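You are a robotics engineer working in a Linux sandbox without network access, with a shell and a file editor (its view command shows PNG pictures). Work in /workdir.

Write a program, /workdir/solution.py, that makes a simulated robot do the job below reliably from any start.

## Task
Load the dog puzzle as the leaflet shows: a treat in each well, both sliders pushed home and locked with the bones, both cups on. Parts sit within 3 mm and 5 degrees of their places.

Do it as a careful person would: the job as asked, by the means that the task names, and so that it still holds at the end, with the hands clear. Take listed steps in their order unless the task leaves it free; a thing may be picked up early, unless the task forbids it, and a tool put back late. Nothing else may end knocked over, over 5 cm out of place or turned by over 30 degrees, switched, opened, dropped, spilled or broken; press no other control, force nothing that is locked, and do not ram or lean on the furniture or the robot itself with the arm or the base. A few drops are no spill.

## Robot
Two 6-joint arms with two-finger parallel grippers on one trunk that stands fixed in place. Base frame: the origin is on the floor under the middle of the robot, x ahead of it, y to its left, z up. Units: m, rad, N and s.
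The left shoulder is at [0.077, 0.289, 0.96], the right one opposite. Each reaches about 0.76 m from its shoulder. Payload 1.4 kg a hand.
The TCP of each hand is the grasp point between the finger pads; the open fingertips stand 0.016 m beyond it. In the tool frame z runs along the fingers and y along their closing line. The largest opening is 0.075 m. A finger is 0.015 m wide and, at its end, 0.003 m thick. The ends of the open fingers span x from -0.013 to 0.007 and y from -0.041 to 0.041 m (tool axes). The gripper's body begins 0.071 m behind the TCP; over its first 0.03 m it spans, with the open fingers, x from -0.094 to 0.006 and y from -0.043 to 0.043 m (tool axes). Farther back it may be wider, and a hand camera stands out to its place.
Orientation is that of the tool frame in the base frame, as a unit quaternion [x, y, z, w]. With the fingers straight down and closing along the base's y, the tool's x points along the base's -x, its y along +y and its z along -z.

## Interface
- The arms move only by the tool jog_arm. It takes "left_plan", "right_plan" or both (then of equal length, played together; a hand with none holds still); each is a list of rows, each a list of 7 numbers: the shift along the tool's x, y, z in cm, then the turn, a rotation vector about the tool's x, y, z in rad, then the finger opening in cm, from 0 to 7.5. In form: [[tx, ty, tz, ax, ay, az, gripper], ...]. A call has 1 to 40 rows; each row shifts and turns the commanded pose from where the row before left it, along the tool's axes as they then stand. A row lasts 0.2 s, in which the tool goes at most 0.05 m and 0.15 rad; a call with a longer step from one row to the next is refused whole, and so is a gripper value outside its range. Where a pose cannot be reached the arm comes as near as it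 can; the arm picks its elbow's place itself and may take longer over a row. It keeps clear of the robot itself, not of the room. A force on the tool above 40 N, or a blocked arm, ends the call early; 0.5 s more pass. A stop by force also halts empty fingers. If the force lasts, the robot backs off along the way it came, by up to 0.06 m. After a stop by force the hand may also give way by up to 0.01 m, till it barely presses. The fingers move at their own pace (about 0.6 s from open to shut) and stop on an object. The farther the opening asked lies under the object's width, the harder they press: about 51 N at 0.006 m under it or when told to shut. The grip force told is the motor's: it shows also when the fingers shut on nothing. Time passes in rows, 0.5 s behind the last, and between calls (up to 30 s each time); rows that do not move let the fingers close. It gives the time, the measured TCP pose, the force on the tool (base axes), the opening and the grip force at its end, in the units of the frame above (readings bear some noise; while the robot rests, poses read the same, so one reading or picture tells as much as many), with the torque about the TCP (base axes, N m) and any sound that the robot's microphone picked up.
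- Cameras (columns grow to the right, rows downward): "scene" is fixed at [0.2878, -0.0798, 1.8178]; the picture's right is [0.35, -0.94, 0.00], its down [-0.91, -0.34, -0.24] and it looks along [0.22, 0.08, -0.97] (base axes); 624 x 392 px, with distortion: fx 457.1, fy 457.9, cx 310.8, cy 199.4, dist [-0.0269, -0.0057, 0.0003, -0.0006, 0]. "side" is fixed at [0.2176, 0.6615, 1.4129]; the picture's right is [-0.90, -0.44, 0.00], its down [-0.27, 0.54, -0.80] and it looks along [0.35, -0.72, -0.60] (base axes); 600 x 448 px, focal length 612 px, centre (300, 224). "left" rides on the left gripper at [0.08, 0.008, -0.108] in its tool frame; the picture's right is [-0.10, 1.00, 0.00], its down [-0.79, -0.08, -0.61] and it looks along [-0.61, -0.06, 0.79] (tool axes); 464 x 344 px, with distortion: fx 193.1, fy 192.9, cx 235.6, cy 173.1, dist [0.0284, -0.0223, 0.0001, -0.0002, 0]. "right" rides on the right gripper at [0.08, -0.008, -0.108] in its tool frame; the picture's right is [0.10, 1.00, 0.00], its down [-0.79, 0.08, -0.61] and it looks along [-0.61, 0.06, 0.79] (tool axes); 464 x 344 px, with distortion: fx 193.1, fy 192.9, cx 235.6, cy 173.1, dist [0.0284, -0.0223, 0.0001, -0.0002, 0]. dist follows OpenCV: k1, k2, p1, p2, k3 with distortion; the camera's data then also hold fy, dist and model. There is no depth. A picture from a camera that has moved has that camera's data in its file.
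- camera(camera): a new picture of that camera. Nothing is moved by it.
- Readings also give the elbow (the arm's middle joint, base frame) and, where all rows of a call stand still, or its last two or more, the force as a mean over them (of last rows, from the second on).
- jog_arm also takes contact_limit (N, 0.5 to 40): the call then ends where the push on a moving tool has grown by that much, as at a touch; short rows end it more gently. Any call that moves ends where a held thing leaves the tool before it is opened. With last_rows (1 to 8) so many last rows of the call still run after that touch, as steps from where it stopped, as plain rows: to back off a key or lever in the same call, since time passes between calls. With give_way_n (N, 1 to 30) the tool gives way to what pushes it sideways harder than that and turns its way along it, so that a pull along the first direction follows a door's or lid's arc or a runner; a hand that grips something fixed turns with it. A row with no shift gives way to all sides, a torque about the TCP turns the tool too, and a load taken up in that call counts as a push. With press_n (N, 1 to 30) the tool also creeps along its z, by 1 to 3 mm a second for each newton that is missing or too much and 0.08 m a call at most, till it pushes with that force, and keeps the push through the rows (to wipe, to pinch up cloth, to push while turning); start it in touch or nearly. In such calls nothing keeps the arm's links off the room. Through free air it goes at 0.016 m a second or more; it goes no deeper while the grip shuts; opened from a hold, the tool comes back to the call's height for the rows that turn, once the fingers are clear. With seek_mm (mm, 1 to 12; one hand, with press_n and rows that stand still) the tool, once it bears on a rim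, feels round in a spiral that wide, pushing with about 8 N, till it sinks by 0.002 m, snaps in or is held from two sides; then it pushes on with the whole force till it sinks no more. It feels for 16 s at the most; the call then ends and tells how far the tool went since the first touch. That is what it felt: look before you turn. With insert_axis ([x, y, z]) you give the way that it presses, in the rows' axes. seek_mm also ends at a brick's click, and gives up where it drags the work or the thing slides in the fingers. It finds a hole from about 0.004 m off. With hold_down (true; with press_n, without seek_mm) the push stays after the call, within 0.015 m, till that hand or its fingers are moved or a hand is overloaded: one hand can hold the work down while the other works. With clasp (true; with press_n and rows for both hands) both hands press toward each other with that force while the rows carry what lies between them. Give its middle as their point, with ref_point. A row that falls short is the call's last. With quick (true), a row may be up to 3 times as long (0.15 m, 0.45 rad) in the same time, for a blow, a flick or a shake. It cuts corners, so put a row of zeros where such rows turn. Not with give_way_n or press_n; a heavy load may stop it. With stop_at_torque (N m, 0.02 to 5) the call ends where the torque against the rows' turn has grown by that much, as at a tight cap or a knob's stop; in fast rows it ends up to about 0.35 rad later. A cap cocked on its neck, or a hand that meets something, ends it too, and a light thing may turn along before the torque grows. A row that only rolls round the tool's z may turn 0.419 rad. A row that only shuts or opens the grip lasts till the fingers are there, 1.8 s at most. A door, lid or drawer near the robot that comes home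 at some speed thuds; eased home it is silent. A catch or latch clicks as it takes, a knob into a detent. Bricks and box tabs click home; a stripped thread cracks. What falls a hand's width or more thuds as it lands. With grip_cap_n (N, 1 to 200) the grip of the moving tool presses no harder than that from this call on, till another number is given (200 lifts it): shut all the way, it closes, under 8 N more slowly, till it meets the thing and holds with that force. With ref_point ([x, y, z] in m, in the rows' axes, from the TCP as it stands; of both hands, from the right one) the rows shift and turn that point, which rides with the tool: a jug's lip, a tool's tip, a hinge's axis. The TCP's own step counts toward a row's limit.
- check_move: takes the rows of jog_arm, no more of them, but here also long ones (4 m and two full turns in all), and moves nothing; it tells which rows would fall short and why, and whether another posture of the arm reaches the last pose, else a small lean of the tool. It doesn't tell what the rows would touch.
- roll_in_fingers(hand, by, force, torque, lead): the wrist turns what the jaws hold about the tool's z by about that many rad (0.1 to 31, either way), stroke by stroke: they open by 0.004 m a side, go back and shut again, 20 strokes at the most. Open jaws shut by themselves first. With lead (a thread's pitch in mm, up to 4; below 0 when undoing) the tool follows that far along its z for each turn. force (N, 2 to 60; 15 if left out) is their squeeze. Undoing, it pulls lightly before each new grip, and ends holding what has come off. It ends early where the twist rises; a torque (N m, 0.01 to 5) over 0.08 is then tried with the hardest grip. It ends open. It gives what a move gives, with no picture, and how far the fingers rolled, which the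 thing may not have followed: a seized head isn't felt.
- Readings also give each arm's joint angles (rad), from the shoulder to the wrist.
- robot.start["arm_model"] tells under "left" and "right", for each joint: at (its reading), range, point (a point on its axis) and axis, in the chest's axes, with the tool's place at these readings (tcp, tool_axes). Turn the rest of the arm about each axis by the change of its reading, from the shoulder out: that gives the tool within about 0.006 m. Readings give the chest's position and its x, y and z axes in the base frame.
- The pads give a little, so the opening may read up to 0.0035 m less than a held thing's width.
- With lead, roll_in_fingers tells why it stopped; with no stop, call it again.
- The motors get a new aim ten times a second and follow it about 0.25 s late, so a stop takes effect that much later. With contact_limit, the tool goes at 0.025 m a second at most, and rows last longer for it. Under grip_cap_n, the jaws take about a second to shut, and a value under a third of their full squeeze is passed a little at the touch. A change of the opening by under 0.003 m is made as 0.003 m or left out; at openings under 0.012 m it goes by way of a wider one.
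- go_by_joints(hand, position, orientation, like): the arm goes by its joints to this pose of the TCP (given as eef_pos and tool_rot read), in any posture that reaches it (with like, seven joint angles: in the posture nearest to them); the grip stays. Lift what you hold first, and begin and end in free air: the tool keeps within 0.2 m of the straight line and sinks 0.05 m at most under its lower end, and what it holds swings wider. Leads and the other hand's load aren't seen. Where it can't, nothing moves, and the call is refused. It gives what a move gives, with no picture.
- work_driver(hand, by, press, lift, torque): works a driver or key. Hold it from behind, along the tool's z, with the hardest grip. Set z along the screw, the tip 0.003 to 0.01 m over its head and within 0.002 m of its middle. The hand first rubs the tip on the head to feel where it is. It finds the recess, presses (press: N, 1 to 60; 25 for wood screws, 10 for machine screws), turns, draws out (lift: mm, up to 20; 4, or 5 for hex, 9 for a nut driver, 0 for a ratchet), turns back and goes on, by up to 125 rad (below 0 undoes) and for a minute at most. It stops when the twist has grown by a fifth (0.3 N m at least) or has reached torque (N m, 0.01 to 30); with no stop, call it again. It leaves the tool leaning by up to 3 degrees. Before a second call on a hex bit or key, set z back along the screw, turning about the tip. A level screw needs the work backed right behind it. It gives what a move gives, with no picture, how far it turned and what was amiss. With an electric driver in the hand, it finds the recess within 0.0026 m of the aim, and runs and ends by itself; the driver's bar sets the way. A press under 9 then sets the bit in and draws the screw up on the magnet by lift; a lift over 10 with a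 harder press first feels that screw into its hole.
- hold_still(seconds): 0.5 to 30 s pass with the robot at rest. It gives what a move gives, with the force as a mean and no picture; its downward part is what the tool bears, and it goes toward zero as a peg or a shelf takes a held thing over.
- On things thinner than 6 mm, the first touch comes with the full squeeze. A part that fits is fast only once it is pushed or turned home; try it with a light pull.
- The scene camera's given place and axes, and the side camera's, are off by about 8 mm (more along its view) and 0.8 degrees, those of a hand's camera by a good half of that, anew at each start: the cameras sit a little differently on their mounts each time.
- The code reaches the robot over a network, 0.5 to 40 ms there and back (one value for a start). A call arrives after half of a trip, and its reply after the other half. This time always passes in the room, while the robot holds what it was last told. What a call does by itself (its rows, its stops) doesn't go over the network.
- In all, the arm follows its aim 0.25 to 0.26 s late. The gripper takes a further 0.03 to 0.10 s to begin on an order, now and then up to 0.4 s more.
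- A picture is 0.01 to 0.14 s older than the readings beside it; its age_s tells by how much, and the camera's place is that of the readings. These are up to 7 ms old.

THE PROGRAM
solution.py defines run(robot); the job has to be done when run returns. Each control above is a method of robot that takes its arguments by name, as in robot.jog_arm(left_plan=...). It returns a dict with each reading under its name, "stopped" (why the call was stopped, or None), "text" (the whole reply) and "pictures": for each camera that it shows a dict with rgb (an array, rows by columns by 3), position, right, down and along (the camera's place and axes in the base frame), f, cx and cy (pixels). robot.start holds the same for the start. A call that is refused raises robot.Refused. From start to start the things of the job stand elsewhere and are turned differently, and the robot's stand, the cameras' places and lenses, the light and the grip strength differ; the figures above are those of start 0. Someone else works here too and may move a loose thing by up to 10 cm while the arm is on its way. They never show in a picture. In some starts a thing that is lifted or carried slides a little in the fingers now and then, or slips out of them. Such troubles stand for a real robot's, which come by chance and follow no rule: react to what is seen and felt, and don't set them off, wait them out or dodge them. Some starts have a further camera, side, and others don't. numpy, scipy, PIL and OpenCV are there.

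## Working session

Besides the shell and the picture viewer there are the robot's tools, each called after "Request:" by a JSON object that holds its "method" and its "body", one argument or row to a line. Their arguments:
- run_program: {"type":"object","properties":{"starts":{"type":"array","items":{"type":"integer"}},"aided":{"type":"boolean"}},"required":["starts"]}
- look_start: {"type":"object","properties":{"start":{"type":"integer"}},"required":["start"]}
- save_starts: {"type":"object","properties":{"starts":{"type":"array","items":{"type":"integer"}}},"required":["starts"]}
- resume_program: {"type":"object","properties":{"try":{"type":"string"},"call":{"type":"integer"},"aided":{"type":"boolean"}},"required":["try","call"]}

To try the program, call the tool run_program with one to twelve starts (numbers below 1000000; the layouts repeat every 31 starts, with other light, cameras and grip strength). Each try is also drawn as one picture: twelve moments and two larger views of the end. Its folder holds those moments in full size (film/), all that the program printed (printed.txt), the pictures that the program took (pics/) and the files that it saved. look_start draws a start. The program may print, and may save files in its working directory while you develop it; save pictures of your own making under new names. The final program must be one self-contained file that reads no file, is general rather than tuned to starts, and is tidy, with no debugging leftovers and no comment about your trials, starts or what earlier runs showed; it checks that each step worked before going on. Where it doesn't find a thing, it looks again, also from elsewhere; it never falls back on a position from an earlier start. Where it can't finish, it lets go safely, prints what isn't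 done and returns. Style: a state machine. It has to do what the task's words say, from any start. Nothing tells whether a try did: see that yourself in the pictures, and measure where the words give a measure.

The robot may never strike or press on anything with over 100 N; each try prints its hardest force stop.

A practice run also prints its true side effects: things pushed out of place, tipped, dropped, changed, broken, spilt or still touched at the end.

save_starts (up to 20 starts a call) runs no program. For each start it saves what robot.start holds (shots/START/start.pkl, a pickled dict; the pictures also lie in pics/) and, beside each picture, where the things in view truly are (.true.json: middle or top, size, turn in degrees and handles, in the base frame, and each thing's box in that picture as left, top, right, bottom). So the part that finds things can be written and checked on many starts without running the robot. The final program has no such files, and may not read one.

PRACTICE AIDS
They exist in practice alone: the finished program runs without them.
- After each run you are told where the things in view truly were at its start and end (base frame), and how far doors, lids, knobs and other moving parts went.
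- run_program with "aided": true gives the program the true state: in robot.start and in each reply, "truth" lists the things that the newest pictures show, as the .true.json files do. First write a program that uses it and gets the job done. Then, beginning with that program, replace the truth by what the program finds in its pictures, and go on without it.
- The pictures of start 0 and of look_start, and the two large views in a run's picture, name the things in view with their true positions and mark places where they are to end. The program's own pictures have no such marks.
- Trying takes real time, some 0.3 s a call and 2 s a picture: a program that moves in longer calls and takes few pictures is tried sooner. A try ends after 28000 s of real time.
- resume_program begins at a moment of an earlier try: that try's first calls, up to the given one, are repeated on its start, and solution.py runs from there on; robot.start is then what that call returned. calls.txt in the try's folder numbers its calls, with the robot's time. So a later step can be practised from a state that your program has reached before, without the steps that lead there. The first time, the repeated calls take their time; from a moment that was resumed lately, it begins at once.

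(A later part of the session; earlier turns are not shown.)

```bash
cd /workdir && cat src/40_finders.py src/50_arm.py
```

```text
# ---------------------------------------------------------------- finding the board, the fingers and the parts

def bodies(kind, seen):
    """The planes of a part's pieces in the camera's frame."""
    return [planes @ inv(seen) for planes in kind.planes]


def fit_board(picture, seen, reaches, sigma, others=(), anchor=None, prior=None):
    def outline(seen):
        points, away, sort = BOARD_EDGES[:, :3], BOARD_EDGES[:, 3:6], BOARD_EDGES[:, 6]
        eye = inv(seen)[:3, 3]
        keep = picture.shows(carry(seen, points), others) & ~board_hides(eye, points)
        points, away, sort = points[keep], away[keep], sort[keep, None]
        skyline = (sort == OUTER) & (((eye - points) * away).sum(1, keepdims=True) < 0)

        def judge(inner, outer, step):
            before, after = like_board(inner), like_board(outer)
            teal = step[..., 0] - step[..., 1:].mean(-1)
            fitness = np.where(sort == PAINT, after * (inner[..., 0] > 1.3 * outer[..., 0]),
                               before * np.where(skyline, 1 - after, after))
            return np.where(skyline, teal, -step.mean(-1)), fitness

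        return points, outward(picture, seen, points, np.cross(away, UP), away), judge

    return fit_edges(picture, seen, outline, reaches, sigma, anchor, prior)


def fit_fingers(picture, seen, opening):
    points, tangents, away = finger_outline(opening)

    def judge(inner, outer, step):
        a, b, light = chroma(inner)
        dark_grey = ramp(-np.hypot(a, b), -0.32, -0.17) * ramp(-light, -120, -80)
        return norm(step, axis=-1), dark_grey * ramp(norm(outer - inner, axis=-1), 8, 25)

    def outline(seen):
        return points, outward(picture, seen, points, tangents, away), judge

    return fit_edges(picture, seen, outline, (14, 10, 7, 5, 3, 2), [0.4 * DEG] * 3 + [5 * MM] * 3)


def on_outline(picture, seen, pieces, points):
    """Which of a body's points lie on its outer outline."""
    pixels = picture.project(carry(seen, points))
    within = np.zeros(len(points), bool)
    for piece in pieces:
        within |= inside_hull(ConvexHull(picture.project(carry(seen, piece))).equations, pixels, -1.2)
    return ~within


def fit_part(picture, kind, seen, reaches, sigma, anchor=None, prior=None, others=()):
    def outline(seen):
        eye = inv(seen)[:3, 3]
        points, away = kind.rims[:, :3], kind.rims[:, 3:]
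        keep = picture.shows(carry(seen, points), others) & (eye[2] > points[:, 2])
        for planes in kind.planes:
            keep &= ~hides(planes, eye, points + 0.6 * MM * (away + UP))
        keep &= ~on_outline(picture, seen, kind.pieces, points)
        points, away = points[keep], away[keep]
        outer_points, outer_normals = silhouette(picture, seen, kind.pieces, others)
        normals = np.vstack([outward(picture, seen, points, np.cross(away, UP), away), outer_normals])
        within = np.arange(len(normals))[:, None] < len(points)

        def judge(inner, outer, step):
            beyond = kind.like(outer)
            return norm(step, axis=-1), kind.like(inner) * np.where(within, 0.4 + 0.6 * beyond, 1 - 0.6 * beyond)

        return np.vstack([points, outer_points]), normals, judge

    return fit_edges(picture, seen, outline, reaches, sigma, anchor, prior)


def match_face(picture, kind, middle, half, floor, cell):
    """Rate every place round `middle` for an upright part. Gives the scores, the best yaws and the places."""
    rgb, valid, places = picture.from_above(middle, half, floor + kind.face[0, 2], cell)
    level = np.log(np.maximum(rgb, 0) + 25)
    gx, gy = (cv2.Sobel(level, cv2.CV_32F, *order) / 8 for order in ((1, 0), (0, 1)))
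    energy = (gx * gx + gy * gy).sum(-1) + (18 * cell) ** 2 + 0.012 ** 2
    directions = [(gx * gx - gy * gy).sum(-1) / energy * valid, 2 * (gx * gy).sum(-1) / energy * valid]
    colour = (kind.like(rgb) * valid).astype(np.float32)
    radius = int(kind.radius / cell + 6 * MM / cell) + 1
    grid = np.stack(np.meshgrid(*[np.arange(-radius, radius + 1)] * 2), -1)
    scores = []
    yaws = np.arange(0, kind.period, 10 * DEG) if kind.period else np.zeros(1)
    for yaw in yaws:
        points, away = (kind.face[:, k:k + 3] @ rot([0, 0, yaw]).T for k in (0, 3))
        offsets = grid[:, :, None] - points[:, :2] / cell
        near = np.prod(np.maximum(1 - np.abs(offsets), 0), -1) / len(points)
        angle = 2 * np.arctan2(away[:, 1], away[:, 0])
        edge = sum(cv2.filter2D(image, -1, (near @ wave(angle)).astype(np.float32))
                   for image, wave in zip(directions, (np.cos, np.sin)))
        nearest = norm(offsets, axis=-1).argmin(-1)
        beyond = ((grid * cell - points[nearest, :2]) * away[nearest, :2]).sum(-1)
        inner, outer = (cv2.filter2D(colour, -1, (zone / zone.sum()).astype(np.float32))
                        for zone in (beyond < -1.5 * MM, (beyond > 2 * MM) & (beyond < 6 * MM)))
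        scores.append(ramp(inner, 0.2, 0.6) * ((1 - kind.colour_weight) * edge + kind.colour_weight * (inner - outer)))
    return np.max(scores, 0), yaws[np.argmax(scores, 0)], places


def peaks(scores, yaws, places, floor, least, spacing):
    """The best matches as (score, pose), no two nearer than `spacing`."""
    scores, found = scores.copy(), []
    while scores.max() > least and len(found) < 8:
        best = np.unravel_index(scores.argmax(), scores.shape)
        found.append((float(scores[best]), flat(*places[best][:2], floor, yaws[best])))
        scores[norm(places - places[best], axis=-1) < spacing] = 0
    return found


def match_rectangle(mask, valid, places, half, cell):
    """The pose of the rectangle that a mask fills best, and how well."""
    image = ((2 * mask - 1) * valid).astype(np.float32)
    radius = int(norm(half) / cell) + 6
    grid = np.stack(np.meshgrid(*[np.arange(-radius, radius + 1) * cell] * 2), -1)

    def rate(yaw):
        beyond = box_distance(grid @ rot([0, 0, yaw])[:2, :2], half, 15 * MM)
        inner, outer = (beyond < 0) & (beyond > -0.04), (beyond > 0) & (beyond < 0.012)
        scores = cv2.filter2D(image, -1, (0.7 * inner / inner.sum() - 0.3 * outer / outer.sum()).astype(np.float32))
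        best = np.unravel_index(scores.argmax(), scores.shape)
        return float(scores[best]), yaw, tuple(places[best])

    _, yaw, _ = max(map(rate, np.arange(0, np.pi, 6 * DEG)))
    score, yaw, place = max(map(rate, yaw + np.arange(-4, 5) * DEG))
    return score, flat(*place, yaw)


def search_board(picture, middle, half, reaches, sigma, others=()):
    """Find the board anywhere in a region, whichever way round it lies."""
    rgb, valid, places = picture.from_above(middle, half, TABLE_Z + BOARD_HEIGHT, 4 * MM)
    _, rough = match_rectangle(like_board(rgb), valid, places, BOARD_HALF, 4 * MM)
    guesses = [inv(picture.camera) @ rough @ flat(0, 0, 0, turn) for turn in (0, np.pi)]
    return max((fit_board(picture, seen, reaches, sigma, others, seen) for seen in guesses),
               key=lambda fit: fit.agree)


# ---------------------------------------------------------------- the arms
# The joints, in order: turn, shoulder, elbow, wrist pitch, wrist sway, roll.

SHOULDER_OUT, UPPER_ARM, FOREARM, FOREARM_BEND, WRIST_LINK = 0.020, 0.2640, 0.2522, 0.2401, 0.0740
WRIST_TO_TCP = np.array([0.0440, 0.0, 0.1663])
JOINT_LOW = np.array([-1.8, -1.535, 0.35, -1.535, -1.535, -2.059])
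JOINT_HIGH = np.array([1.8, 2.059, 3.05, 1.535, 1.535, 2.059])

# How a real arm differs from its readings: what to expect of each term, and how sure that is.
OFFSET, WANDER, SAG, PLAY, STAND, MOUNT = range(6)
ERROR_MEAN = np.array([[0] * 6, [0] * 6, [0, 23, 44, 14, 17, 0], [2.9, 1.2, 0.8, 0.8, 1.5, 1.3], [0] * 6, [0] * 6]) / 1e3
ERROR_SIGMA = np.array([[25, 30, 30, 50, 30, 30], [1.5, 1.5, 2, 2.5, 2.5, 2.5], [0, 12, 20, 15, 15, 0], [0.8] * 6,
                        [15, 15, 3, 8, 8, 8], [8, 8, 8, 4, 4, 4]]) / 1e3


def forward(joints):
    turn, shoulder, elbow, pitch, sway, roll = np.moveaxis(joints, -1, 0)
    links = [(UPPER_ARM, shoulder), (FOREARM, shoulder + elbow - FOREARM_BEND), (WRIST_LINK, shoulder + elbow + pitch)]
    out = SHOULDER_OUT + sum(length * np.sin(angle) for length, angle in links)
    up = sum(length * np.cos(angle) for length, angle in links)
    matrix = about(2, turn) @ about(1, shoulder + elbow + pitch) @ about(0, sway) @ about(2, roll)
    return pose(matrix, np.stack([out * np.cos(turn), out * np.sin(turn), up], -1) + matrix @ WRIST_TO_TCP)


def inverse(frame):
    """The joints for a tool pose; beyond its reach the arm is stretched out."""
    x, y, z = np.moveaxis(frame[..., :3, 3] - frame[..., :3, :3] @ WRIST_TO_TCP, -1, 0)
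    turn = np.arctan2(y, x)
    m = about(2, -turn) @ frame[..., :3, :3]
    hand = np.arctan2(m[..., 0, 2], m[..., 2, 2]) % (2 * np.pi)
    out, up = np.hypot(x, y) - SHOULDER_OUT - WRIST_LINK * np.sin(hand), z - WRIST_LINK * np.cos(hand)
    bend = np.arccos(np.clip((out ** 2 + up ** 2 - UPPER_ARM ** 2 - FOREARM ** 2) / (2 * UPPER_ARM * FOREARM), -1, 1))
    shoulder = np.arctan2(out, up) - np.arctan2(FOREARM * np.sin(bend), UPPER_ARM + FOREARM * np.cos(bend))
    elbow = bend + FOREARM_BEND
    return np.stack([turn, shoulder, elbow, hand - shoulder - elbow, np.arcsin(np.clip(-m[..., 1, 2], -1, 1)),
                     np.arctan2(m[..., 1, 0], m[..., 1, 1])], -1)


def joint_room(joints):
    return np.minimum(joints - JOINT_LOW, JOINT_HIGH - joints).min(-1)


def joint_loads(joints):
    """The arm's own weight on each joint, up to a factor."""
    _, shoulder, elbow, pitch, sway, roll = np.moveaxis(joints, -1, 0)
    hand = shoulder + elbow + pitch
    lever = about(0, sway) @ about(2, roll) @ np.array([0.022, 0, 0.1]) + (0, 0, WRIST_LINK)
    upper, fore = UPPER_ARM * np.sin(shoulder), FOREARM * np.sin(shoulder + elbow - FOREARM_BEND)
    last = lever[..., 0] * np.cos(hand) + lever[..., 2] * np.sin(hand)
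    return np.stack([0 * hand, 2.5 * upper + 1.5 * fore + 0.5 * last, 1.5 * fore + 0.5 * last, 5 * last,
                     -5 * lever[..., 1] * np.cos(hand), 0 * hand], -1)


class Belief:
    """A Kalman filter for what no reading tells: the errors of both arms, and the board's place."""

    def __init__(self):
        self.mean = np.r_[ERROR_MEAN.ravel(), ERROR_MEAN.ravel(), 0, 0, 0]
        self.cov = np.diag(np.r_[ERROR_SIGMA.ravel(), ERROR_SIGMA.ravel(), 1, 1, 1] ** 2)
        self.of_arm = dict(zip(("left", "right"), np.arange(72).reshape(2, 6, 6)))
        self.of_board = np.arange(72, 75)

    def board(self, state=None):
        x, y, yaw = (self.mean if state is None else state)[self.of_board]
        return flat(x, y, TABLE_Z + BOARD_HEIGHT, yaw)

    def fade(self, index, kept, sigma):
        """Keep only a share of what is known about some terms."""
        self.mean[index] *= kept
        self.cov[index] *= kept
        self.cov[:, index] *= kept
        self.loosen(index, np.sqrt(1 - kept ** 2) * np.asarray(sigma))

    def loosen(self, index, sigma):
        self.cov[index, index] += np.square(sigma)

    def put_board(self, frame):
        self.fade(self.of_board, 0, (0.012, 0.012, 2 * DEG))
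        self.mean[self.of_board] = *frame[:2, 3], yaw_of(frame)

    def update(self, predict, fit, noise, gate=np.inf):
        """Take in a fitted pose unless it is too surprising; predict(state) gives the pose to expect."""
        def miss(state):
            return to_twist(inv(fit.anchor) @ fit.seen @ inv(predict(state)) @ fit.anchor)

        state = self.mean
        for _ in range(2):
            now = miss(state)
            slope = np.stack([now - miss(state + step) for step in 1e-6 * np.eye(len(state))], 1) / 1e-6
            spread = slope @ self.cov @ slope.T + noise
            news = now + slope @ (state - self.mean)
            gain = self.cov @ slope.T @ inv(spread)
            state = self.mean + gain @ news
        if news @ inv(spread) @ news > gate:
            return False
        self.mean, self.cov = state, self.cov - gain @ spread @ gain.T
        return True


class Trouble(Exception):
    """A move ended early."""


class Lag:
    """How far a joint rests short of its aim: a droop, and a friction against the way it came. Learnt on the way."""

    def __init__(self):
        self.terms = np.r_[np.zeros(6), 2.5, 7, 5, 5.5, 4, 4.5] / 1e3
        self.cov = np.diag(np.square(np.r_[1.5, 4, 4, 3, 2, 2, 1.2, 3, 3, 2, 2, 2] / 1e3))

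    def of(self, heading):
        return self.terms[:6] + heading * self.terms[6:]

    def learn(self, joints, heading, lag):
        steps = inv(forward(joints)) @ forward(joints + 1e-5 * np.eye(6))
        to_joints = inv(np.stack([to_twist(step) for step in steps], 1) / 1e-5)
        noise = to_joints @ np.diag(np.square([0.002] * 3 + [0.6 * MM] * 3)) @ to_joints.T
        noise += np.diag(np.where(heading == 0, 1, 0.002) ** 2)
        slope = np.c_[np.eye(6), np.diag(heading)]
        self.cov += np.diag(np.r_[np.full(6, 0.0004), np.full(6, 0.0001)] ** 2)
        news, spread = lag - self.of(heading), slope @ self.cov @ slope.T + noise
        gain = self.cov @ slope.T @ inv(spread) / max(1, news @ inv(spread) @ news / 10)
        self.terms += gain @ news
        self.cov -= gain @ slope @ self.cov


def eased(corners, pace):
    """Joints at even steps along a list of joints; the last steps grow ever shorter."""
    frames = forward(corners)
    lengths = [distance + 0.3 * angle + 1e-9 for distance, angle in map(apart, frames[:-1], frames[1:])]
    along = np.r_[0, np.cumsum(np.maximum(lengths, 0.25 * np.abs(np.diff(corners, axis=0)).max(1)))]
    stops, step = [along[-1]], 0.8 * MM
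    while stops[0] > 0:
        stops.insert(0, max(stops[0] - min(step, pace), 0))
        step *= 1.8
    return np.stack([np.interp(stops, along, column) for column in corners.T], 1)


class Arm:
    """One arm. Its methods take and give true poses of the tool, as well as the belief knows them."""

    def __init__(self, robot, side, belief):
        self.robot, self.side, self.belief, self.index = robot, side, belief, belief.of_arm[side]
        self.mirror = -1 if side == "left" else 1
        points = robot.start["arm_model"][side]["point"]
        self.base = shift(np.add(robot.start["chest position"], (*points[0][:2], points[1][2])))
        self.reply = robot.start
        self.joints = self.joints_read()
        self.aim, self.aim_known = self.joints, False
        self.slack = np.zeros(6)                # where each joint lies in its play, from -1 to 1
        self.lag = Lag()
        self.opening = WIDE_OPEN
        self.mount = inv(self.base @ forward(self.joints)) @ Picture(robot.start["pictures"][side]).told

    def read(self, name):
        return self.reply[f"{self.side}_{name}"]

    def joints_read(self):
        turn, shoulder, _, elbow, pitch, sway, roll = self.read("joint angles")
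        return np.array([self.mirror * turn, shoulder, elbow, pitch, self.mirror * (sway - np.pi / 2), self.mirror * roll])

    def errors(self, state=None):
        return (self.belief.mean if state is None else state)[self.index]

    def pose(self, state=None, joints=None):
        errors, joints = self.errors(state), self.joints if joints is None else joints
        true = joints + errors[OFFSET] + errors[WANDER] + errors[SAG] * joint_loads(joints) + errors[PLAY] * self.slack
        return self.base @ from_twist(errors[STAND]) @ forward(true)

    def lens(self, state=None):
        """The hand's camera in the tool's frame."""
        return self.mount @ from_twist(self.errors(state)[MOUNT])

    def joints_for(self, frames):
        errors = self.errors()
        true = inverse(inv(self.base @ from_twist(errors[STAND])) @ frames)
        joints = unloaded = true - errors[OFFSET] - errors[WANDER] - errors[PLAY] * self.slack
        for _ in range(3):
            joints = unloaded - errors[SAG] * joint_loads(joints)
        return joints

    def reaches(self, frames, room=0.05):
        return joint_room(self.joints_for(frames)) > room

    def take(self, reply):
        self.reply, before = reply, self.joints
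        self.joints = self.joints_read()
        step = self.joints - before
        self.belief.fade(self.index[WANDER], np.exp(-norm(step) / 0.3 - 0.05), ERROR_SIGMA[WANDER])
        self.slack = np.clip(self.slack - step / ERROR_MEAN[PLAY], -1, 1)

    def jog(self, rows, **options):
        """Play rows of (turn, shift) with the present opening. Tells why they ended early, if they did."""
        plan = [[*map(float, np.r_[100 * row[3:], row[:3]]), round(100 * self.opening, 2)] for row in rows]
        self.take(self.robot.jog_arm(**{f"{self.side}_plan": plan}, **options))
        early = self.reply["stopped"] or next((key for key in self.reply if "out of reach" in key), None)
        if early:
            self.aim, self.aim_known = self.joints + self.lag.of(0), False
        return early

    def follow(self, path, pace=0.04, free=True):
        """Move through a list of joints, leading each joint by its lag and its play."""
        aims, last, lead, heading = [self.aim], self.joints, self.aim - self.joints, np.zeros(6)
        for joints in path:
            moves = np.abs(joints - last) > 0.0008
            heading, last = np.where(moves, np.sign(joints - last), heading), np.where(moves, joints, last)
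            play = np.abs(self.errors()[PLAY]) * (heading + self.slack)
            lead = np.where(moves, self.lag.of(heading) + play, lead)
            aims.append(np.clip(last + lead, JOINT_LOW + 0.003, JOINT_HIGH - 0.003))
        frames = forward(eased(np.array(aims), pace))
        rows = [to_twist(step) for step in inv(frames[:-1]) @ frames[1:]]
        self.aim = aims[-1]
        for first in range(0, len(rows), 40):
            early = self.jog(rows[first:first + 40])
            if early:
                raise Trouble(early)
        if len(path) > 2:
            self.slack = np.where(heading != 0, -heading, self.slack)
        if free and self.aim_known:
            self.lag.learn(self.joints, heading, self.aim - self.joints)

    def line(self, start, end):
        distance, angle = apart(start, end)
        count = int(max(distance / 0.012, angle / 0.1)) + 1
        return [self.joints_for(between(start, end, (k + 1) / count)) for k in range(count)]

    def move(self, *goals, pace=0.015, free=True):
        """Go through poses in straight lines."""
        corners = [self.pose(), *goals]
        self.follow([joints for ends in zip(corners, corners[1:]) for joints in self.line(*ends)], pace, free)

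    def miss(self, goal):
        """What the fingertips lack to be at a goal."""
        return carry(goal, PAD) - carry(self.pose(), PAD)

    def is_at(self, goal, tolerance):
        return norm(self.miss(goal) * (1, 1, 0.6)) < tolerance and apart(goal, self.pose())[1] < 1.2 * DEG

    def lower(self, *goals):
        """Come down through free air. The arm is so soft that what it lands on shows only in how high it stays."""
        self.move(*goals)
        if self.miss(goals[-1])[2] < -6 * MM:
            raise Trouble("something is under the hand")

    def settle(self, goal, tolerance):
        """Get to a pose close by. Friction spoils short moves, so each try comes down on it afresh."""
        aim = goal
        for _ in range(4):
            self.lower(raised(aim, 10 * MM), aim)
            if self.is_at(goal, tolerance):
                break
            aim = shift(np.clip(0.5 * self.miss(goal), -1 * MM, 1 * MM)) @ aim

    def go_by_joints(self, joints):
        """Go through free air to a pose that is given whole, after which the aim is known again."""
        goal = self.base @ forward(joints)
        turn, shoulder, elbow, pitch, sway, roll = map(float, joints)
        self.take(self.robot.go_by_joints(
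            hand=self.side, position=goal[:3, 3].tolist(), orientation=Rotation.from_matrix(goal[:3, :3]).as_quat().tolist(),
            like=[self.mirror * turn, shoulder, 0.0, elbow, pitch, np.pi / 2 + self.mirror * sway, self.mirror * roll]))
        self.aim, self.aim_known = joints, not self.reply["stopped"]

    def grip(self, opening, force=None):
        self.opening = float(np.clip(opening, 0, WIDE_OPEN))
        for _ in range(5):
            before = self.read("opening")
            self.jog([np.zeros(6)], **({"grip_cap_n": force} if force else {}))
            if min(abs(self.read("opening") - other) for other in (before, self.opening)) < 0.6 * MM:
                break

    def look(self):
        picture = Picture(self.robot.camera(camera=self.side)["pictures"][self.side])
        picture.camera = self.pose() @ self.lens()
        picture.blockers = [planes_of(piece) @ self.lens() for piece in hand_pieces(self.read("opening"))]
        return picture
```

```bash
cd /workdir && cat src/60_world.py src/70_plan.py
```

```text
# ---------------------------------------------------------------- what lies where

REGION_MIDDLE, REGION_HALF = np.array([0.54, 0.04]), np.array([0.36, 0.58])
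MAP_CELL = 5 * MM
HOME_X = END_X - 25.5
NEARBY = [shift(6 * MM * x, 6 * MM * y, 0) for x, y in ((0, 0), (1, 0), (-1, 0), (0, 1), (0, -1))]


@dataclass(eq=False)
class Thing:
    kind: Kind
    pose: np.ndarray
    score: float = 1.0


@dataclass(eq=False)
class Slot:
    """A part's place. Poses are in the board's frame, and heights are those of the part's foot."""
    name: str
    kind: Kind
    entry: np.ndarray           # where the part is set down
    home: np.ndarray            # where it is to end
    rim: float                  # where it would first bear if it missed
    part: np.ndarray = None     # where it was last seen, once it is in
    done: bool = False

    def misfit(self, part, floor):
        """How far a part is from lying level on the floor of this slot's recess; up to 1 is as good as none."""
        x, y, _ = (part - self.home)[:3, 3]
        if self.kind is TREAT:
            return np.hypot(x, y) / (8 * MM)
        yaw = wrap(yaw_of(part), self.kind.period) if self.kind.period else 0
        return max(np.hypot(0 if self.kind is SLIDER else x, y) / (2.6 * MM), (part[2, 3] - floor) / (3 * MM),
                   tilt_of(part) / (4.2 * DEG), abs(yaw) / (3.2 * DEG))

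    def seats(self, part):
        """Little shows of a slider in its channel, but there it can only lie level, and under the lips it is caught."""
        x, y, z = np.abs(part - self.entry)[:3, 3]
        if self.kind is SLIDER and x > 20 * MM and max(y, z) < 5 * MM:
            return True
        return self.misfit(part, self.home[2, 3]) < (1.7 if self.kind is SLIDER else 1)

    def at_home(self, part):
        if self.kind is SLIDER:
            return self.seats(part) and abs(part[0, 3]) > abs(self.home[0, 3]) - 1.5 * MM
        return self.seats(part) and gap_between(part, self.home) < (2.0 if self.kind is TREAT else 3.0) * MM


def board_slots():
    """All places, in the leaflet's order."""
    rows = [("treat in channel well", TREAT, WELL_X, WELL_X, CHANNEL_Y, WELL_FLOOR, CHANNEL_FLOOR),
            ("treat in cup well", TREAT, SEAT_X, SEAT_X, SEAT_Y, CUP_WELL_FLOOR, SEAT_FLOOR),
            ("slider", SLIDER, (ENTRY_X + LIP_X) / 2, HOME_X, CHANNEL_Y, CHANNEL_FLOOR, 0),
            ("bone", BONE, HOLE_X, HOLE_X, CHANNEL_Y, HOLE_FLOOR, CHANNEL_FLOOR),
            ("cup", CUP, SEAT_X, SEAT_X, SEAT_Y, SEAT_FLOOR, 0)]
    return [Slot(f"{end} {name}", kind, *(flat(sign * x * MM, y * MM, z * MM) for x in (entry_x, home_x)), rim * MM)
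            for name, kind, entry_x, home_x, y, z, rim in rows for sign, end in ((-1, "left"), (1, "right"))]


def gap_between(a, b):
    return norm((a - b)[:2, 3])


def overlap(a, b):
    return gap_between(a.pose, b.pose) < 0.9 * (a.kind.foot + b.kind.foot)


def map_value(image, points):
    cells = np.round((points[..., :2] - REGION_MIDDLE + REGION_HALF) / MAP_CELL).astype(int)
    cells = np.clip(cells, 0, np.array(image.shape[::-1]) - 1)
    return image[cells[..., 1], cells[..., 0]]


class World:
    def __init__(self, belief):
        self.belief = belief
        self.slots = board_slots()
        self.loose = []
        self.snags = []                             # poses of the tool at which no part could be taken
        self.tray = None
        self.clutter = np.zeros((2, 2), np.float32)  # a map of the heights to keep above
        self.bare = np.zeros((2, 2), np.float32)     # a map of how far the free table top extends

    def things(self, skip=None):
        board = self.belief.board()
        placed = [Thing(slot.kind, board @ slot.part) for slot in self.slots if slot.part is not None and slot is not skip]
        return placed + [thing for thing in self.loose if thing is not skip]

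    def blockers(self, picture, skip=None):
        return [planes for thing in self.things(skip) if thing.kind is not TREAT
                for planes in bodies(thing.kind, inv(picture.camera) @ thing.pose)]

    def from_board(self, points):
        return box_distance(carry(inv(self.belief.board()), points), BOARD_HALF, 17 * MM)

    def from_tray(self, points):
        if self.tray is None:
            return np.ones(np.shape(points)[:-1])
        return box_distance(carry(inv(self.tray), points), TRAY_HALF, 15 * MM)

    def standing(self, kind, frame):
        """The pose in which a part would stand level there."""
        board, place = self.belief.board(), frame[:3, 3]
        on_board = board[2, 3] + board_height(carry(inv(board), place), kind.foot - 3 * MM)
        return flat(*place[:2], max(on_board, TABLE_Z + TRAY_FLOOR * (self.from_tray(place) < 0)), yaw_of(frame))

    def ceiling(self):
        """A height above the board and all parts."""
        tops = [carry(thing.pose, thing.kind.corners)[:, 2].max() for thing in self.things()]
        return max(tops + [TABLE_Z + TRAY_FLOOR + CUP.height]) + 14 * MM

    def clearance(self, points, skip=None):
        """The distance of each point from the board, the tray's rim, the parts and the room under them."""
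        beside = np.abs(self.from_tray(points) + 3 * MM) - 3 * MM
        gap = np.minimum(board_distance(carry(inv(self.belief.board()), points)),
                         prism_distance(beside, points[..., 2] - TABLE_Z - TRAY_RIM))
        for thing in self.things(skip):
            x, y, _ = thing.pose[:3, 3]
            near = np.hypot(points[:, 0] - x, points[:, 1] - y) < thing.kind.radius + 0.012 + 0.05 * tilt_of(thing.pose)
            for planes in thing.kind.planes:
                planes = planes @ inv(thing.pose)
                planes = planes[planes[:, 2] > -0.3]
                gap[near] = np.minimum(gap[near], (points[near] @ planes[:, :3].T + planes[:, 3]).max(-1))
        return gap

    def map_table(self, picture):
        """Find the tray, and take all else that is large and not the table's wood for a heap to keep off."""
        rgb, valid, places = picture.from_above(REGION_MIDDLE, REGION_HALF, TABLE_Z + 5 * MM, MAP_CELL)
        wood = like_wood(rgb) > 0.5
        metal = np.maximum(like_metal(rgb), 0.5 * ~wood) * (self.from_board(places) > 0)
        score, tray = match_rectangle(metal, valid, places, TRAY_HALF, MAP_CELL)
        if score > 0.5:
            self.tray = tray

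        def depth(mask, *steps):
            mask = mask.astype(np.uint8)
            for operation, size in steps:
                mask = cv2.morphologyEx(mask, operation, cv2.getStructuringElement(cv2.MORPH_ELLIPSE, (size, size)))
            return MAP_CELL * cv2.distanceTransform(mask, cv2.DIST_L2, 5)

        known = (self.from_board(places) < 0.025) | (self.from_tray(places) < 0.01)
        self.clutter = np.minimum(2 * depth(valid & ~wood & ~known, (cv2.MORPH_CLOSE, 3), (cv2.MORPH_OPEN, 14)), 0.27)
        self.bare = depth(valid & (wood | known), (cv2.MORPH_CLOSE, 3))

    def candidates(self, picture, middle, half, cell, on_board=False):
        """What looks like an upright part, without those that overlap a likelier one."""
        floor = TABLE_Z + (BOARD_HEIGHT - 2 * MM if on_board else TRAY_FLOOR / 2)
        found = [Thing(kind, self.standing(kind, place), score) for kind in KINDS
                 for score, place in peaks(*match_face(picture, kind, middle, half, floor, cell), floor, 0.5, 1.6 * kind.radius)
                 if (self.from_board(place[:3, 3]) < 5 * MM) == on_board and map_value(self.clutter, place[:3, 3]) < 0.03]
        kept = []
        for thing in sorted(found, key=lambda thing: 0.35 * (thing.kind is TREAT) - thing.score):
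            if all(gap_between(thing.pose, other.pose) > 0.8 * (thing.kind.radius + other.kind.radius) for other in kept):
                kept.append(thing)
        return kept

    def fit_standing(self, picture, kind, guesses, skip, lean=0.1 * DEG, rise=0.1 * MM):
        """The best fit of a part from some guesses, first close by and then farther off."""
        others = self.blockers(picture, skip)
        sigma = [lean, lean, 10 * DEG if kind.period else 1e-4, 8 * MM, 8 * MM, rise]
        starts = ([(guess, (5, 3, 2, 2)) for guess in guesses]
                  + [(near @ guess, (12, 9, 6, 4, 3, 2)) for near in NEARBY for guess in guesses])
        return best_fit(fit_part(picture, kind, inv(picture.camera) @ guess, reaches, sigma, others=others)
                        for guess, reaches in starts)

    def track(self, picture, thing, least=LIKELY):
        """Fit a loose part anew in a hand's picture. Tells whether it is there."""
        face = carry(inv(picture.camera) @ thing.pose, thing.kind.face[:, :3])
        if picture.shows(face, self.blockers(picture, thing)).mean() < 0.3:
            return False
        fit = self.fit_standing(picture, thing.kind, [self.standing(thing.kind, thing.pose)], thing)
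        if fit.merit < SURE:
            leaning = self.fit_standing(picture, thing.kind, [thing.pose], thing, 6 * DEG, 3 * MM)
            fit = leaning if leaning.merit > fit.merit + 0.15 else fit
        if fit.merit < least:
            return False
        thing.pose, thing.score = picture.camera @ fit.seen, max(thing.score, 0.8)
        return True

    def scan(self, picture, middle, half, on_board=False):
        """Put right what is known of the loose parts round a place. Gives those that the picture shows."""
        found = [thing for thing in self.loose
                 if norm(thing.pose[:2, 3] - middle) < half + 0.05 and self.track(picture, thing)]
        placed = [thing for thing in self.things() if thing not in self.loose]
        for new in self.candidates(picture, middle, (half, half), 1.25 * MM, on_board):
            if not any(overlap(new, old) for old in found + placed) and self.track(picture, new, 0.42):
                self.loose = [old for old in self.loose if old in found or not overlap(new, old)] + [new]
                found.append(new)
        return found

    def find_in_slot(self, picture, slot):
        """The merit and the pose of the part in a slot. A treat is too small for its height to be seen."""
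        board = self.belief.board()
        to_board = inv(board) @ picture.camera
        guesses = [board @ flat(*slot.part[:2, 3], slot.home[2, 3]), board @ slot.home]
        guesses += [board @ between(slot.entry, slot.home, k / 4) for k in range(4) if slot.kind is SLIDER]
        fit = self.fit_standing(picture, slot.kind, guesses, slot)
        if slot.kind is not TREAT:
            leaning = self.fit_standing(picture, slot.kind, [picture.camera @ fit.seen] + guesses, slot, 4 * DEG, 2 * MM)
            if leaning.merit > fit.merit + (0.35 if slot.seats(to_board @ leaning.seen) else 0.1):
                fit = leaning
        return fit.merit, to_board @ fit.seen


# ---------------------------------------------------------------- choosing arm, grasp and way

YAWS = np.arange(36) * 10 * DEG
TILTS = np.array([-7, 0, 7, 14, 21, 28, 35, 42, 48, 54]) * DEG
LOOSE_GRIP = 16 * MM            # how much wider than a part the fingers come down on it
LEAN = 6.5 * DEG                # how far a part is tipped on its way in
RELAY_COST = 3.0
BLOCKED_COST = 14.0
OPEN_HAND, SHUT_HAND = hand_points(WIDE_OPEN), hand_points(0)


def closing_points(width):
    """Points of the hand as it comes down on a part, and of the fingertips on their way to it."""
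    tips = [points[points[:, 2] > 5 * MM] for points in (hand_points(width), hand_points(width + LOOSE_GRIP / 2))]
    return np.vstack([hand_points(width + LOOSE_GRIP), *tips])


class Hold:
    """The ways to take a kind of part: the tool in the part's frame, for every yaw and forward tilt."""

    def __init__(self, kind, tips, width, force, release):
        self.force = force
        self.release = release * MM     # how much the fingers open to let go
        matrices = about(2, YAWS)[:, None] @ about(1, -TILTS) @ DOWNWARD
        heights = (tips + 5.9 * np.cos(TILTS) + 6.7 * np.abs(np.sin(TILTS))) * MM
        self.grasps = pose(matrices, heights[:, None] * UP - matrices @ PAD)
        self.widths = np.full(len(YAWS), width * MM)
        self.costs = np.zeros((len(YAWS), 1))
        self.turns = np.where(wrap(YAWS + 0.01, kind.period or YAWS[1]) ** 2 < 0.001, 0, np.inf)
        if kind is BONE:
            # A finger would wedge in its waist, so it is taken end to end, or across the nearer end.
            askew = np.abs(wrap(YAWS, np.pi))
            across = askew < 45 * DEG
            self.grasps[across, :, 0, 3] -= 16.5 * MM * np.sign(np.cos(YAWS[across, None]))
            self.widths = (32 * np.sin(askew) * ~across + 11 * np.cos(askew) + 13) * MM
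            self.costs = np.array([2, 2.5, 4, *[np.inf] * 3, 3, 1.5, 1.2, 0])[np.round(askew / YAWS[1]).astype(int), None]
        self.leaving = np.stack([hand_points(width + self.release) for width in self.widths])[:, None]
        self.taking = np.stack([closing_points(width) for width in self.widths])[:, None]


HOLDS = {TREAT: Hold(TREAT, 2.5, 23, 6, 6), SLIDER: Hold(SLIDER, 13.5, 16.8, 35, 9),
         BONE: Hold(BONE, 32.0, 45, 35, 5), CUP: Hold(CUP, 34.0, 18.4, 35, 9)}


@dataclass
class Plan:
    cost: float
    arm: Arm
    thing: Thing
    grasp: np.ndarray
    width: float
    aside: bool                 # whether the part is only taken out of the way


@dataclass
class Berth:
    """Somewhere to put a part down: a slot, or a free spot on the way to one."""
    frame: np.ndarray
    costs: np.ndarray           # for each turn of the part
    slot: Slot = None


def slant_of(tools):
    return np.arccos(np.clip(-tools[..., 2, 2], -1, 1))


def stance_costs(world, arm, tools, points, skip=None):
    """How awkward each pose of the tool is: stretched, tilted or near other things."""
    lifted = tools.copy()
    lifted[..., 2, 3] = np.maximum(tools[..., 2, 3], world.ceiling() + 0.04)
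    joints = arm.joints_for(tools)
    fine = (joint_room(joints) > 0.12) & arm.reaches(lifted, 0.08)
    joints, tools, points = joints[fine], tools[fine], np.broadcast_to(points, fine.shape + points.shape[-2:])[fine]
    placed = points @ tools[:, :3, :3].transpose(0, 2, 1) + tools[:, None, :3, 3]
    low, gap = placed[..., 2] < world.ceiling() - 4 * MM, np.ones(placed.shape[:-1])
    gap[low] = world.clearance(placed[low], skip)
    gap = gap.min(-1)
    heap = map_value(world.clutter, placed)
    inside = ((TABLE_Z + heap + 0.02 - placed[..., 2]) * (heap > 0)).max(-1)
    grazing = (TABLE_Z + 14 * MM - placed[..., 2]) * (points[..., 2] < -0.05)
    costs = np.full(fine.shape, np.inf)
    costs[fine] = ((slant_of(tools) / (28 * DEG)) ** 2 + 3 * ramp(-joints[:, 2], -1.15, -0.5) ** 2
                   + 0.25 * joints[:, 5] ** 2 + 2 * ramp(-gap, -10 * MM, -2 * MM) ** 2
                   + 3000 * np.maximum(2 * MM - gap, 0) + 150 * inside + 500 * grazing.max(-1))
    return costs


def berth_costs(world, arm, berth, tools, points):
    """A part is set into a slot the less surely, the more the tool is tilted."""
    return stance_costs(world, arm, tools, points) + (berth.slot is not None) * (slant_of(tools) / (27 * DEG)) ** 4


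def grasp_costs(world, arm, hold, berth):
    """What it costs to bring a part to a berth, for each grasp."""
    costs = berth_costs(world, arm, berth, berth.frame @ hold.grasps, hold.leaving)
    return np.min([np.roll(costs, -turn, 0) + cost for turn, cost in enumerate(berth.costs)], 0)


def release_pose(slot):
    """Where the part is when the fingers let go of it, in the board's frame."""
    height = {TREAT: slot.rim + 1 * MM, BONE: slot.rim - 9 * MM}.get(slot.kind, slot.entry[2, 3])
    return raised(slot.entry, height - slot.entry[2, 3])


def slot_berths(world, slots):
    return [Berth(world.belief.board() @ release_pose(slot), HOLDS[slot.kind].turns, slot) for slot in slots]


def free_spots(world, kind, count=5):
    """Free places on the table or the tray, near the robot's middle."""
    xs, ys = np.meshgrid(np.arange(0.28, 0.57, 0.02), np.arange(-0.32, 0.33, 0.02))
    places = np.c_[xs.ravel(), ys.ravel(), np.full(xs.size, TABLE_Z)]
    room = np.min([world.from_board(places) - 0.01, np.abs(world.from_tray(places) + 0.004), map_value(world.bare, places)]
                  + [norm(places - thing.pose[:3, 3], axis=1) - thing.kind.radius for thing in world.loose], 0) - kind.radius
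    rating = np.minimum(room, 0.035) - 0.12 * norm(places[:, :2] - (0.36, 0), axis=1) + 20 * np.minimum(room - 0.02, 0)
    spots = []
    for _ in range(count):
        spots.append(world.standing(kind, shift(places[rating.argmax()])))
        rating[norm(places - places[rating.argmax()], axis=1) < 0.07] = -np.inf
    return spots


def spot_berths(world, arms, kind, onward, relay_cost):
    """Free spots, with what it costs to take the part from there to one of the onward berths."""
    hold, berths = HOLDS[kind], []
    rest = {arm: np.min([grasp_costs(world, arm, hold, berth) for berth in onward], 0) if onward else 0 for arm in arms}
    for spot in free_spots(world, kind):
        there = {arm: stance_costs(world, arm, spot @ hold.grasps, hold.taking) for arm in arms}
        costs = [min((np.roll(there[arm], -turn, 0) + hold.costs + rest[arm]).min() for arm in arms)
                 for turn in range(len(YAWS))]
        berths.append(Berth(spot, relay_cost + np.minimum(costs, 100)))
    return berths


def best_plan(world, arms, things, berths, inertia=1.0):
    """The best arm, part and grasp by which to get a part to one of the berths."""
    hold, plans = HOLDS[things[0].kind], []
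    for arm in arms:
        rest = hold.costs + np.min([grasp_costs(world, arm, hold, berth) for berth in berths], 0)
        for thing in things:
            tools = thing.pose @ hold.grasps

            def unlike(other):
                return np.minimum(norm(tools[..., :3, :3] - other[:3, :3], axis=(-2, -1)), 0.5) / 0.5

            costs = (rest + stance_costs(world, arm, tools, hold.taking, thing) + 8 * max(0.7 - thing.score, 0)
                     + inertia * (0.3 * unlike(arm.pose()) + 10 * min(gap_between(thing.pose, arm.pose()), 0.06))
                     + sum(4 - 2.5 * unlike(snag) for snag in world.snags if gap_between(snag, thing.pose) < 0.025))
            yaw, tilt = np.unravel_index(costs.argmin(), costs.shape)
            plans.append(Plan(costs.min(), arm, thing, hold.grasps[yaw, tilt], hold.widths[yaw], berths[0].slot is None))
    return min(plans, key=lambda plan: plan.cost)


def make_way(world, arms, plan, berths):
    """Where a neighbour blocks the planned grasp, a plan to set that neighbour aside."""
    best = plan
    for other in [thing for thing in world.loose if 0 < gap_between(thing.pose, plan.thing.pose) < 0.18]:
        world.loose.remove(other)
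        cost_without = best_plan(world, arms, [plan.thing], berths).cost
        world.loose.append(other)
        if cost_without < plan.cost - 4:
            aside = best_plan(world, arms, [other], spot_berths(world, arms, other.kind, [], 0))
            aside.cost += cost_without
            best = min(best, aside, key=lambda plan: plan.cost)
    return best


def way_in(slot, target, direction, lean):
    """Poses of a part that dips its leading edge into its place, slides up to the wall and is laid level."""
    edge = target[:3, 3] + (slot.kind.pieces[0] @ target[:3, :3].T @ direction).max() * direction
    floor, play = target[2, 3], np.sign(lean) * MM
    steps = [(lean, -3 * play, slot.rim + 5 * MM), (lean, -3 * play, slot.rim - 3 * MM),
             (lean, 3.2 * play, slot.rim - 3.5 * MM), (0, 3.2 * play, slot.rim - 5.5 * MM), (0, play, floor - 2.5 * MM)]
    return [pose(rot(angle * np.cross(UP, direction)), edge + ahead * direction + (height - floor) * UP) @ shift(-edge) @ target
            for angle, ahead, height in steps]


def viewpoint(world, arms, near_arm, place, distance, slant, earlier):
    """An arm and a pose from which its camera looks down on a place at some slant, away from earlier viewpoints."""
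    matrices = (about(2, YAWS)[:, None] @ about(1, -TILTS) @ DOWNWARD)[:, :, None]
    sights = np.array([[0.04, 0, distance], [0.015, 0, distance]])
    tools = pose(matrices.repeat(2, 2), place - (matrices @ sights[..., None])[..., 0])
    tools[..., 2, 3] += np.maximum(world.ceiling() + 0.004 - (tools[..., 2, :3] @ OPEN_HAND.T).min(-1) - tools[..., 2, 3], 0)
    costs = []
    for arm in arms:
        rays = unit((tools @ arm.lens())[..., :3, 3] - place)
        turn = norm(tools[..., :3, :3] - arm.pose()[:3, :3], axis=(-2, -1))
        costs.append(stance_costs(world, arm, tools, OPEN_HAND) + ((np.arccos(rays[..., 2]) - slant) / (18 * DEG)) ** 2
                     + (0.6 * turn if arm is near_arm else 3)
                     + sum(6 * ramp(-norm(rays - unit(eye - place), axis=-1), -0.35, -0.1) for eye in earlier))
    index, *which = np.unravel_index(np.argmin(costs), np.shape(costs))
    return (arms[index], tools[tuple(which)]) if np.min(costs) < 30 else None


def high_road(arm, goal, points, ceiling):
    """Joints for a way to the goal on which the given points of the tool stay above the ceiling."""
    def above(frame):
        return raised(frame, max(0, ceiling - carry(frame, points)[:, 2].min()))

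    def outward_of(frame):
        return (frame - arm.base)[:3, 3] * (1, 1, 0)

    start = arm.pose()
    ends = [above(start), above(goal)]
    if gap_between(start, goal) > 0.1:
        radius = np.clip(min(norm(outward_of(end)) for end in ends), 0.36, 0.52)
        drawn_in = [shift(-unit(outward_of(end)) * max(0, norm(outward_of(end)) - radius)) @ end for end in ends]
        ends[1:1] = [frame for frame in drawn_in if arm.reaches(frame)]
    path = arm.line(start, ends[0])
    corners = arm.joints_for(np.array(ends))
    for first, last in zip(corners, corners[1:]):
        for joints in np.linspace(first, last, int(np.abs(last - first).max() / 0.07) + 2)[1:]:
            path.append(arm.joints_for(above(arm.pose(joints=joints))))
    return path + arm.line(ends[-1], goal)
```

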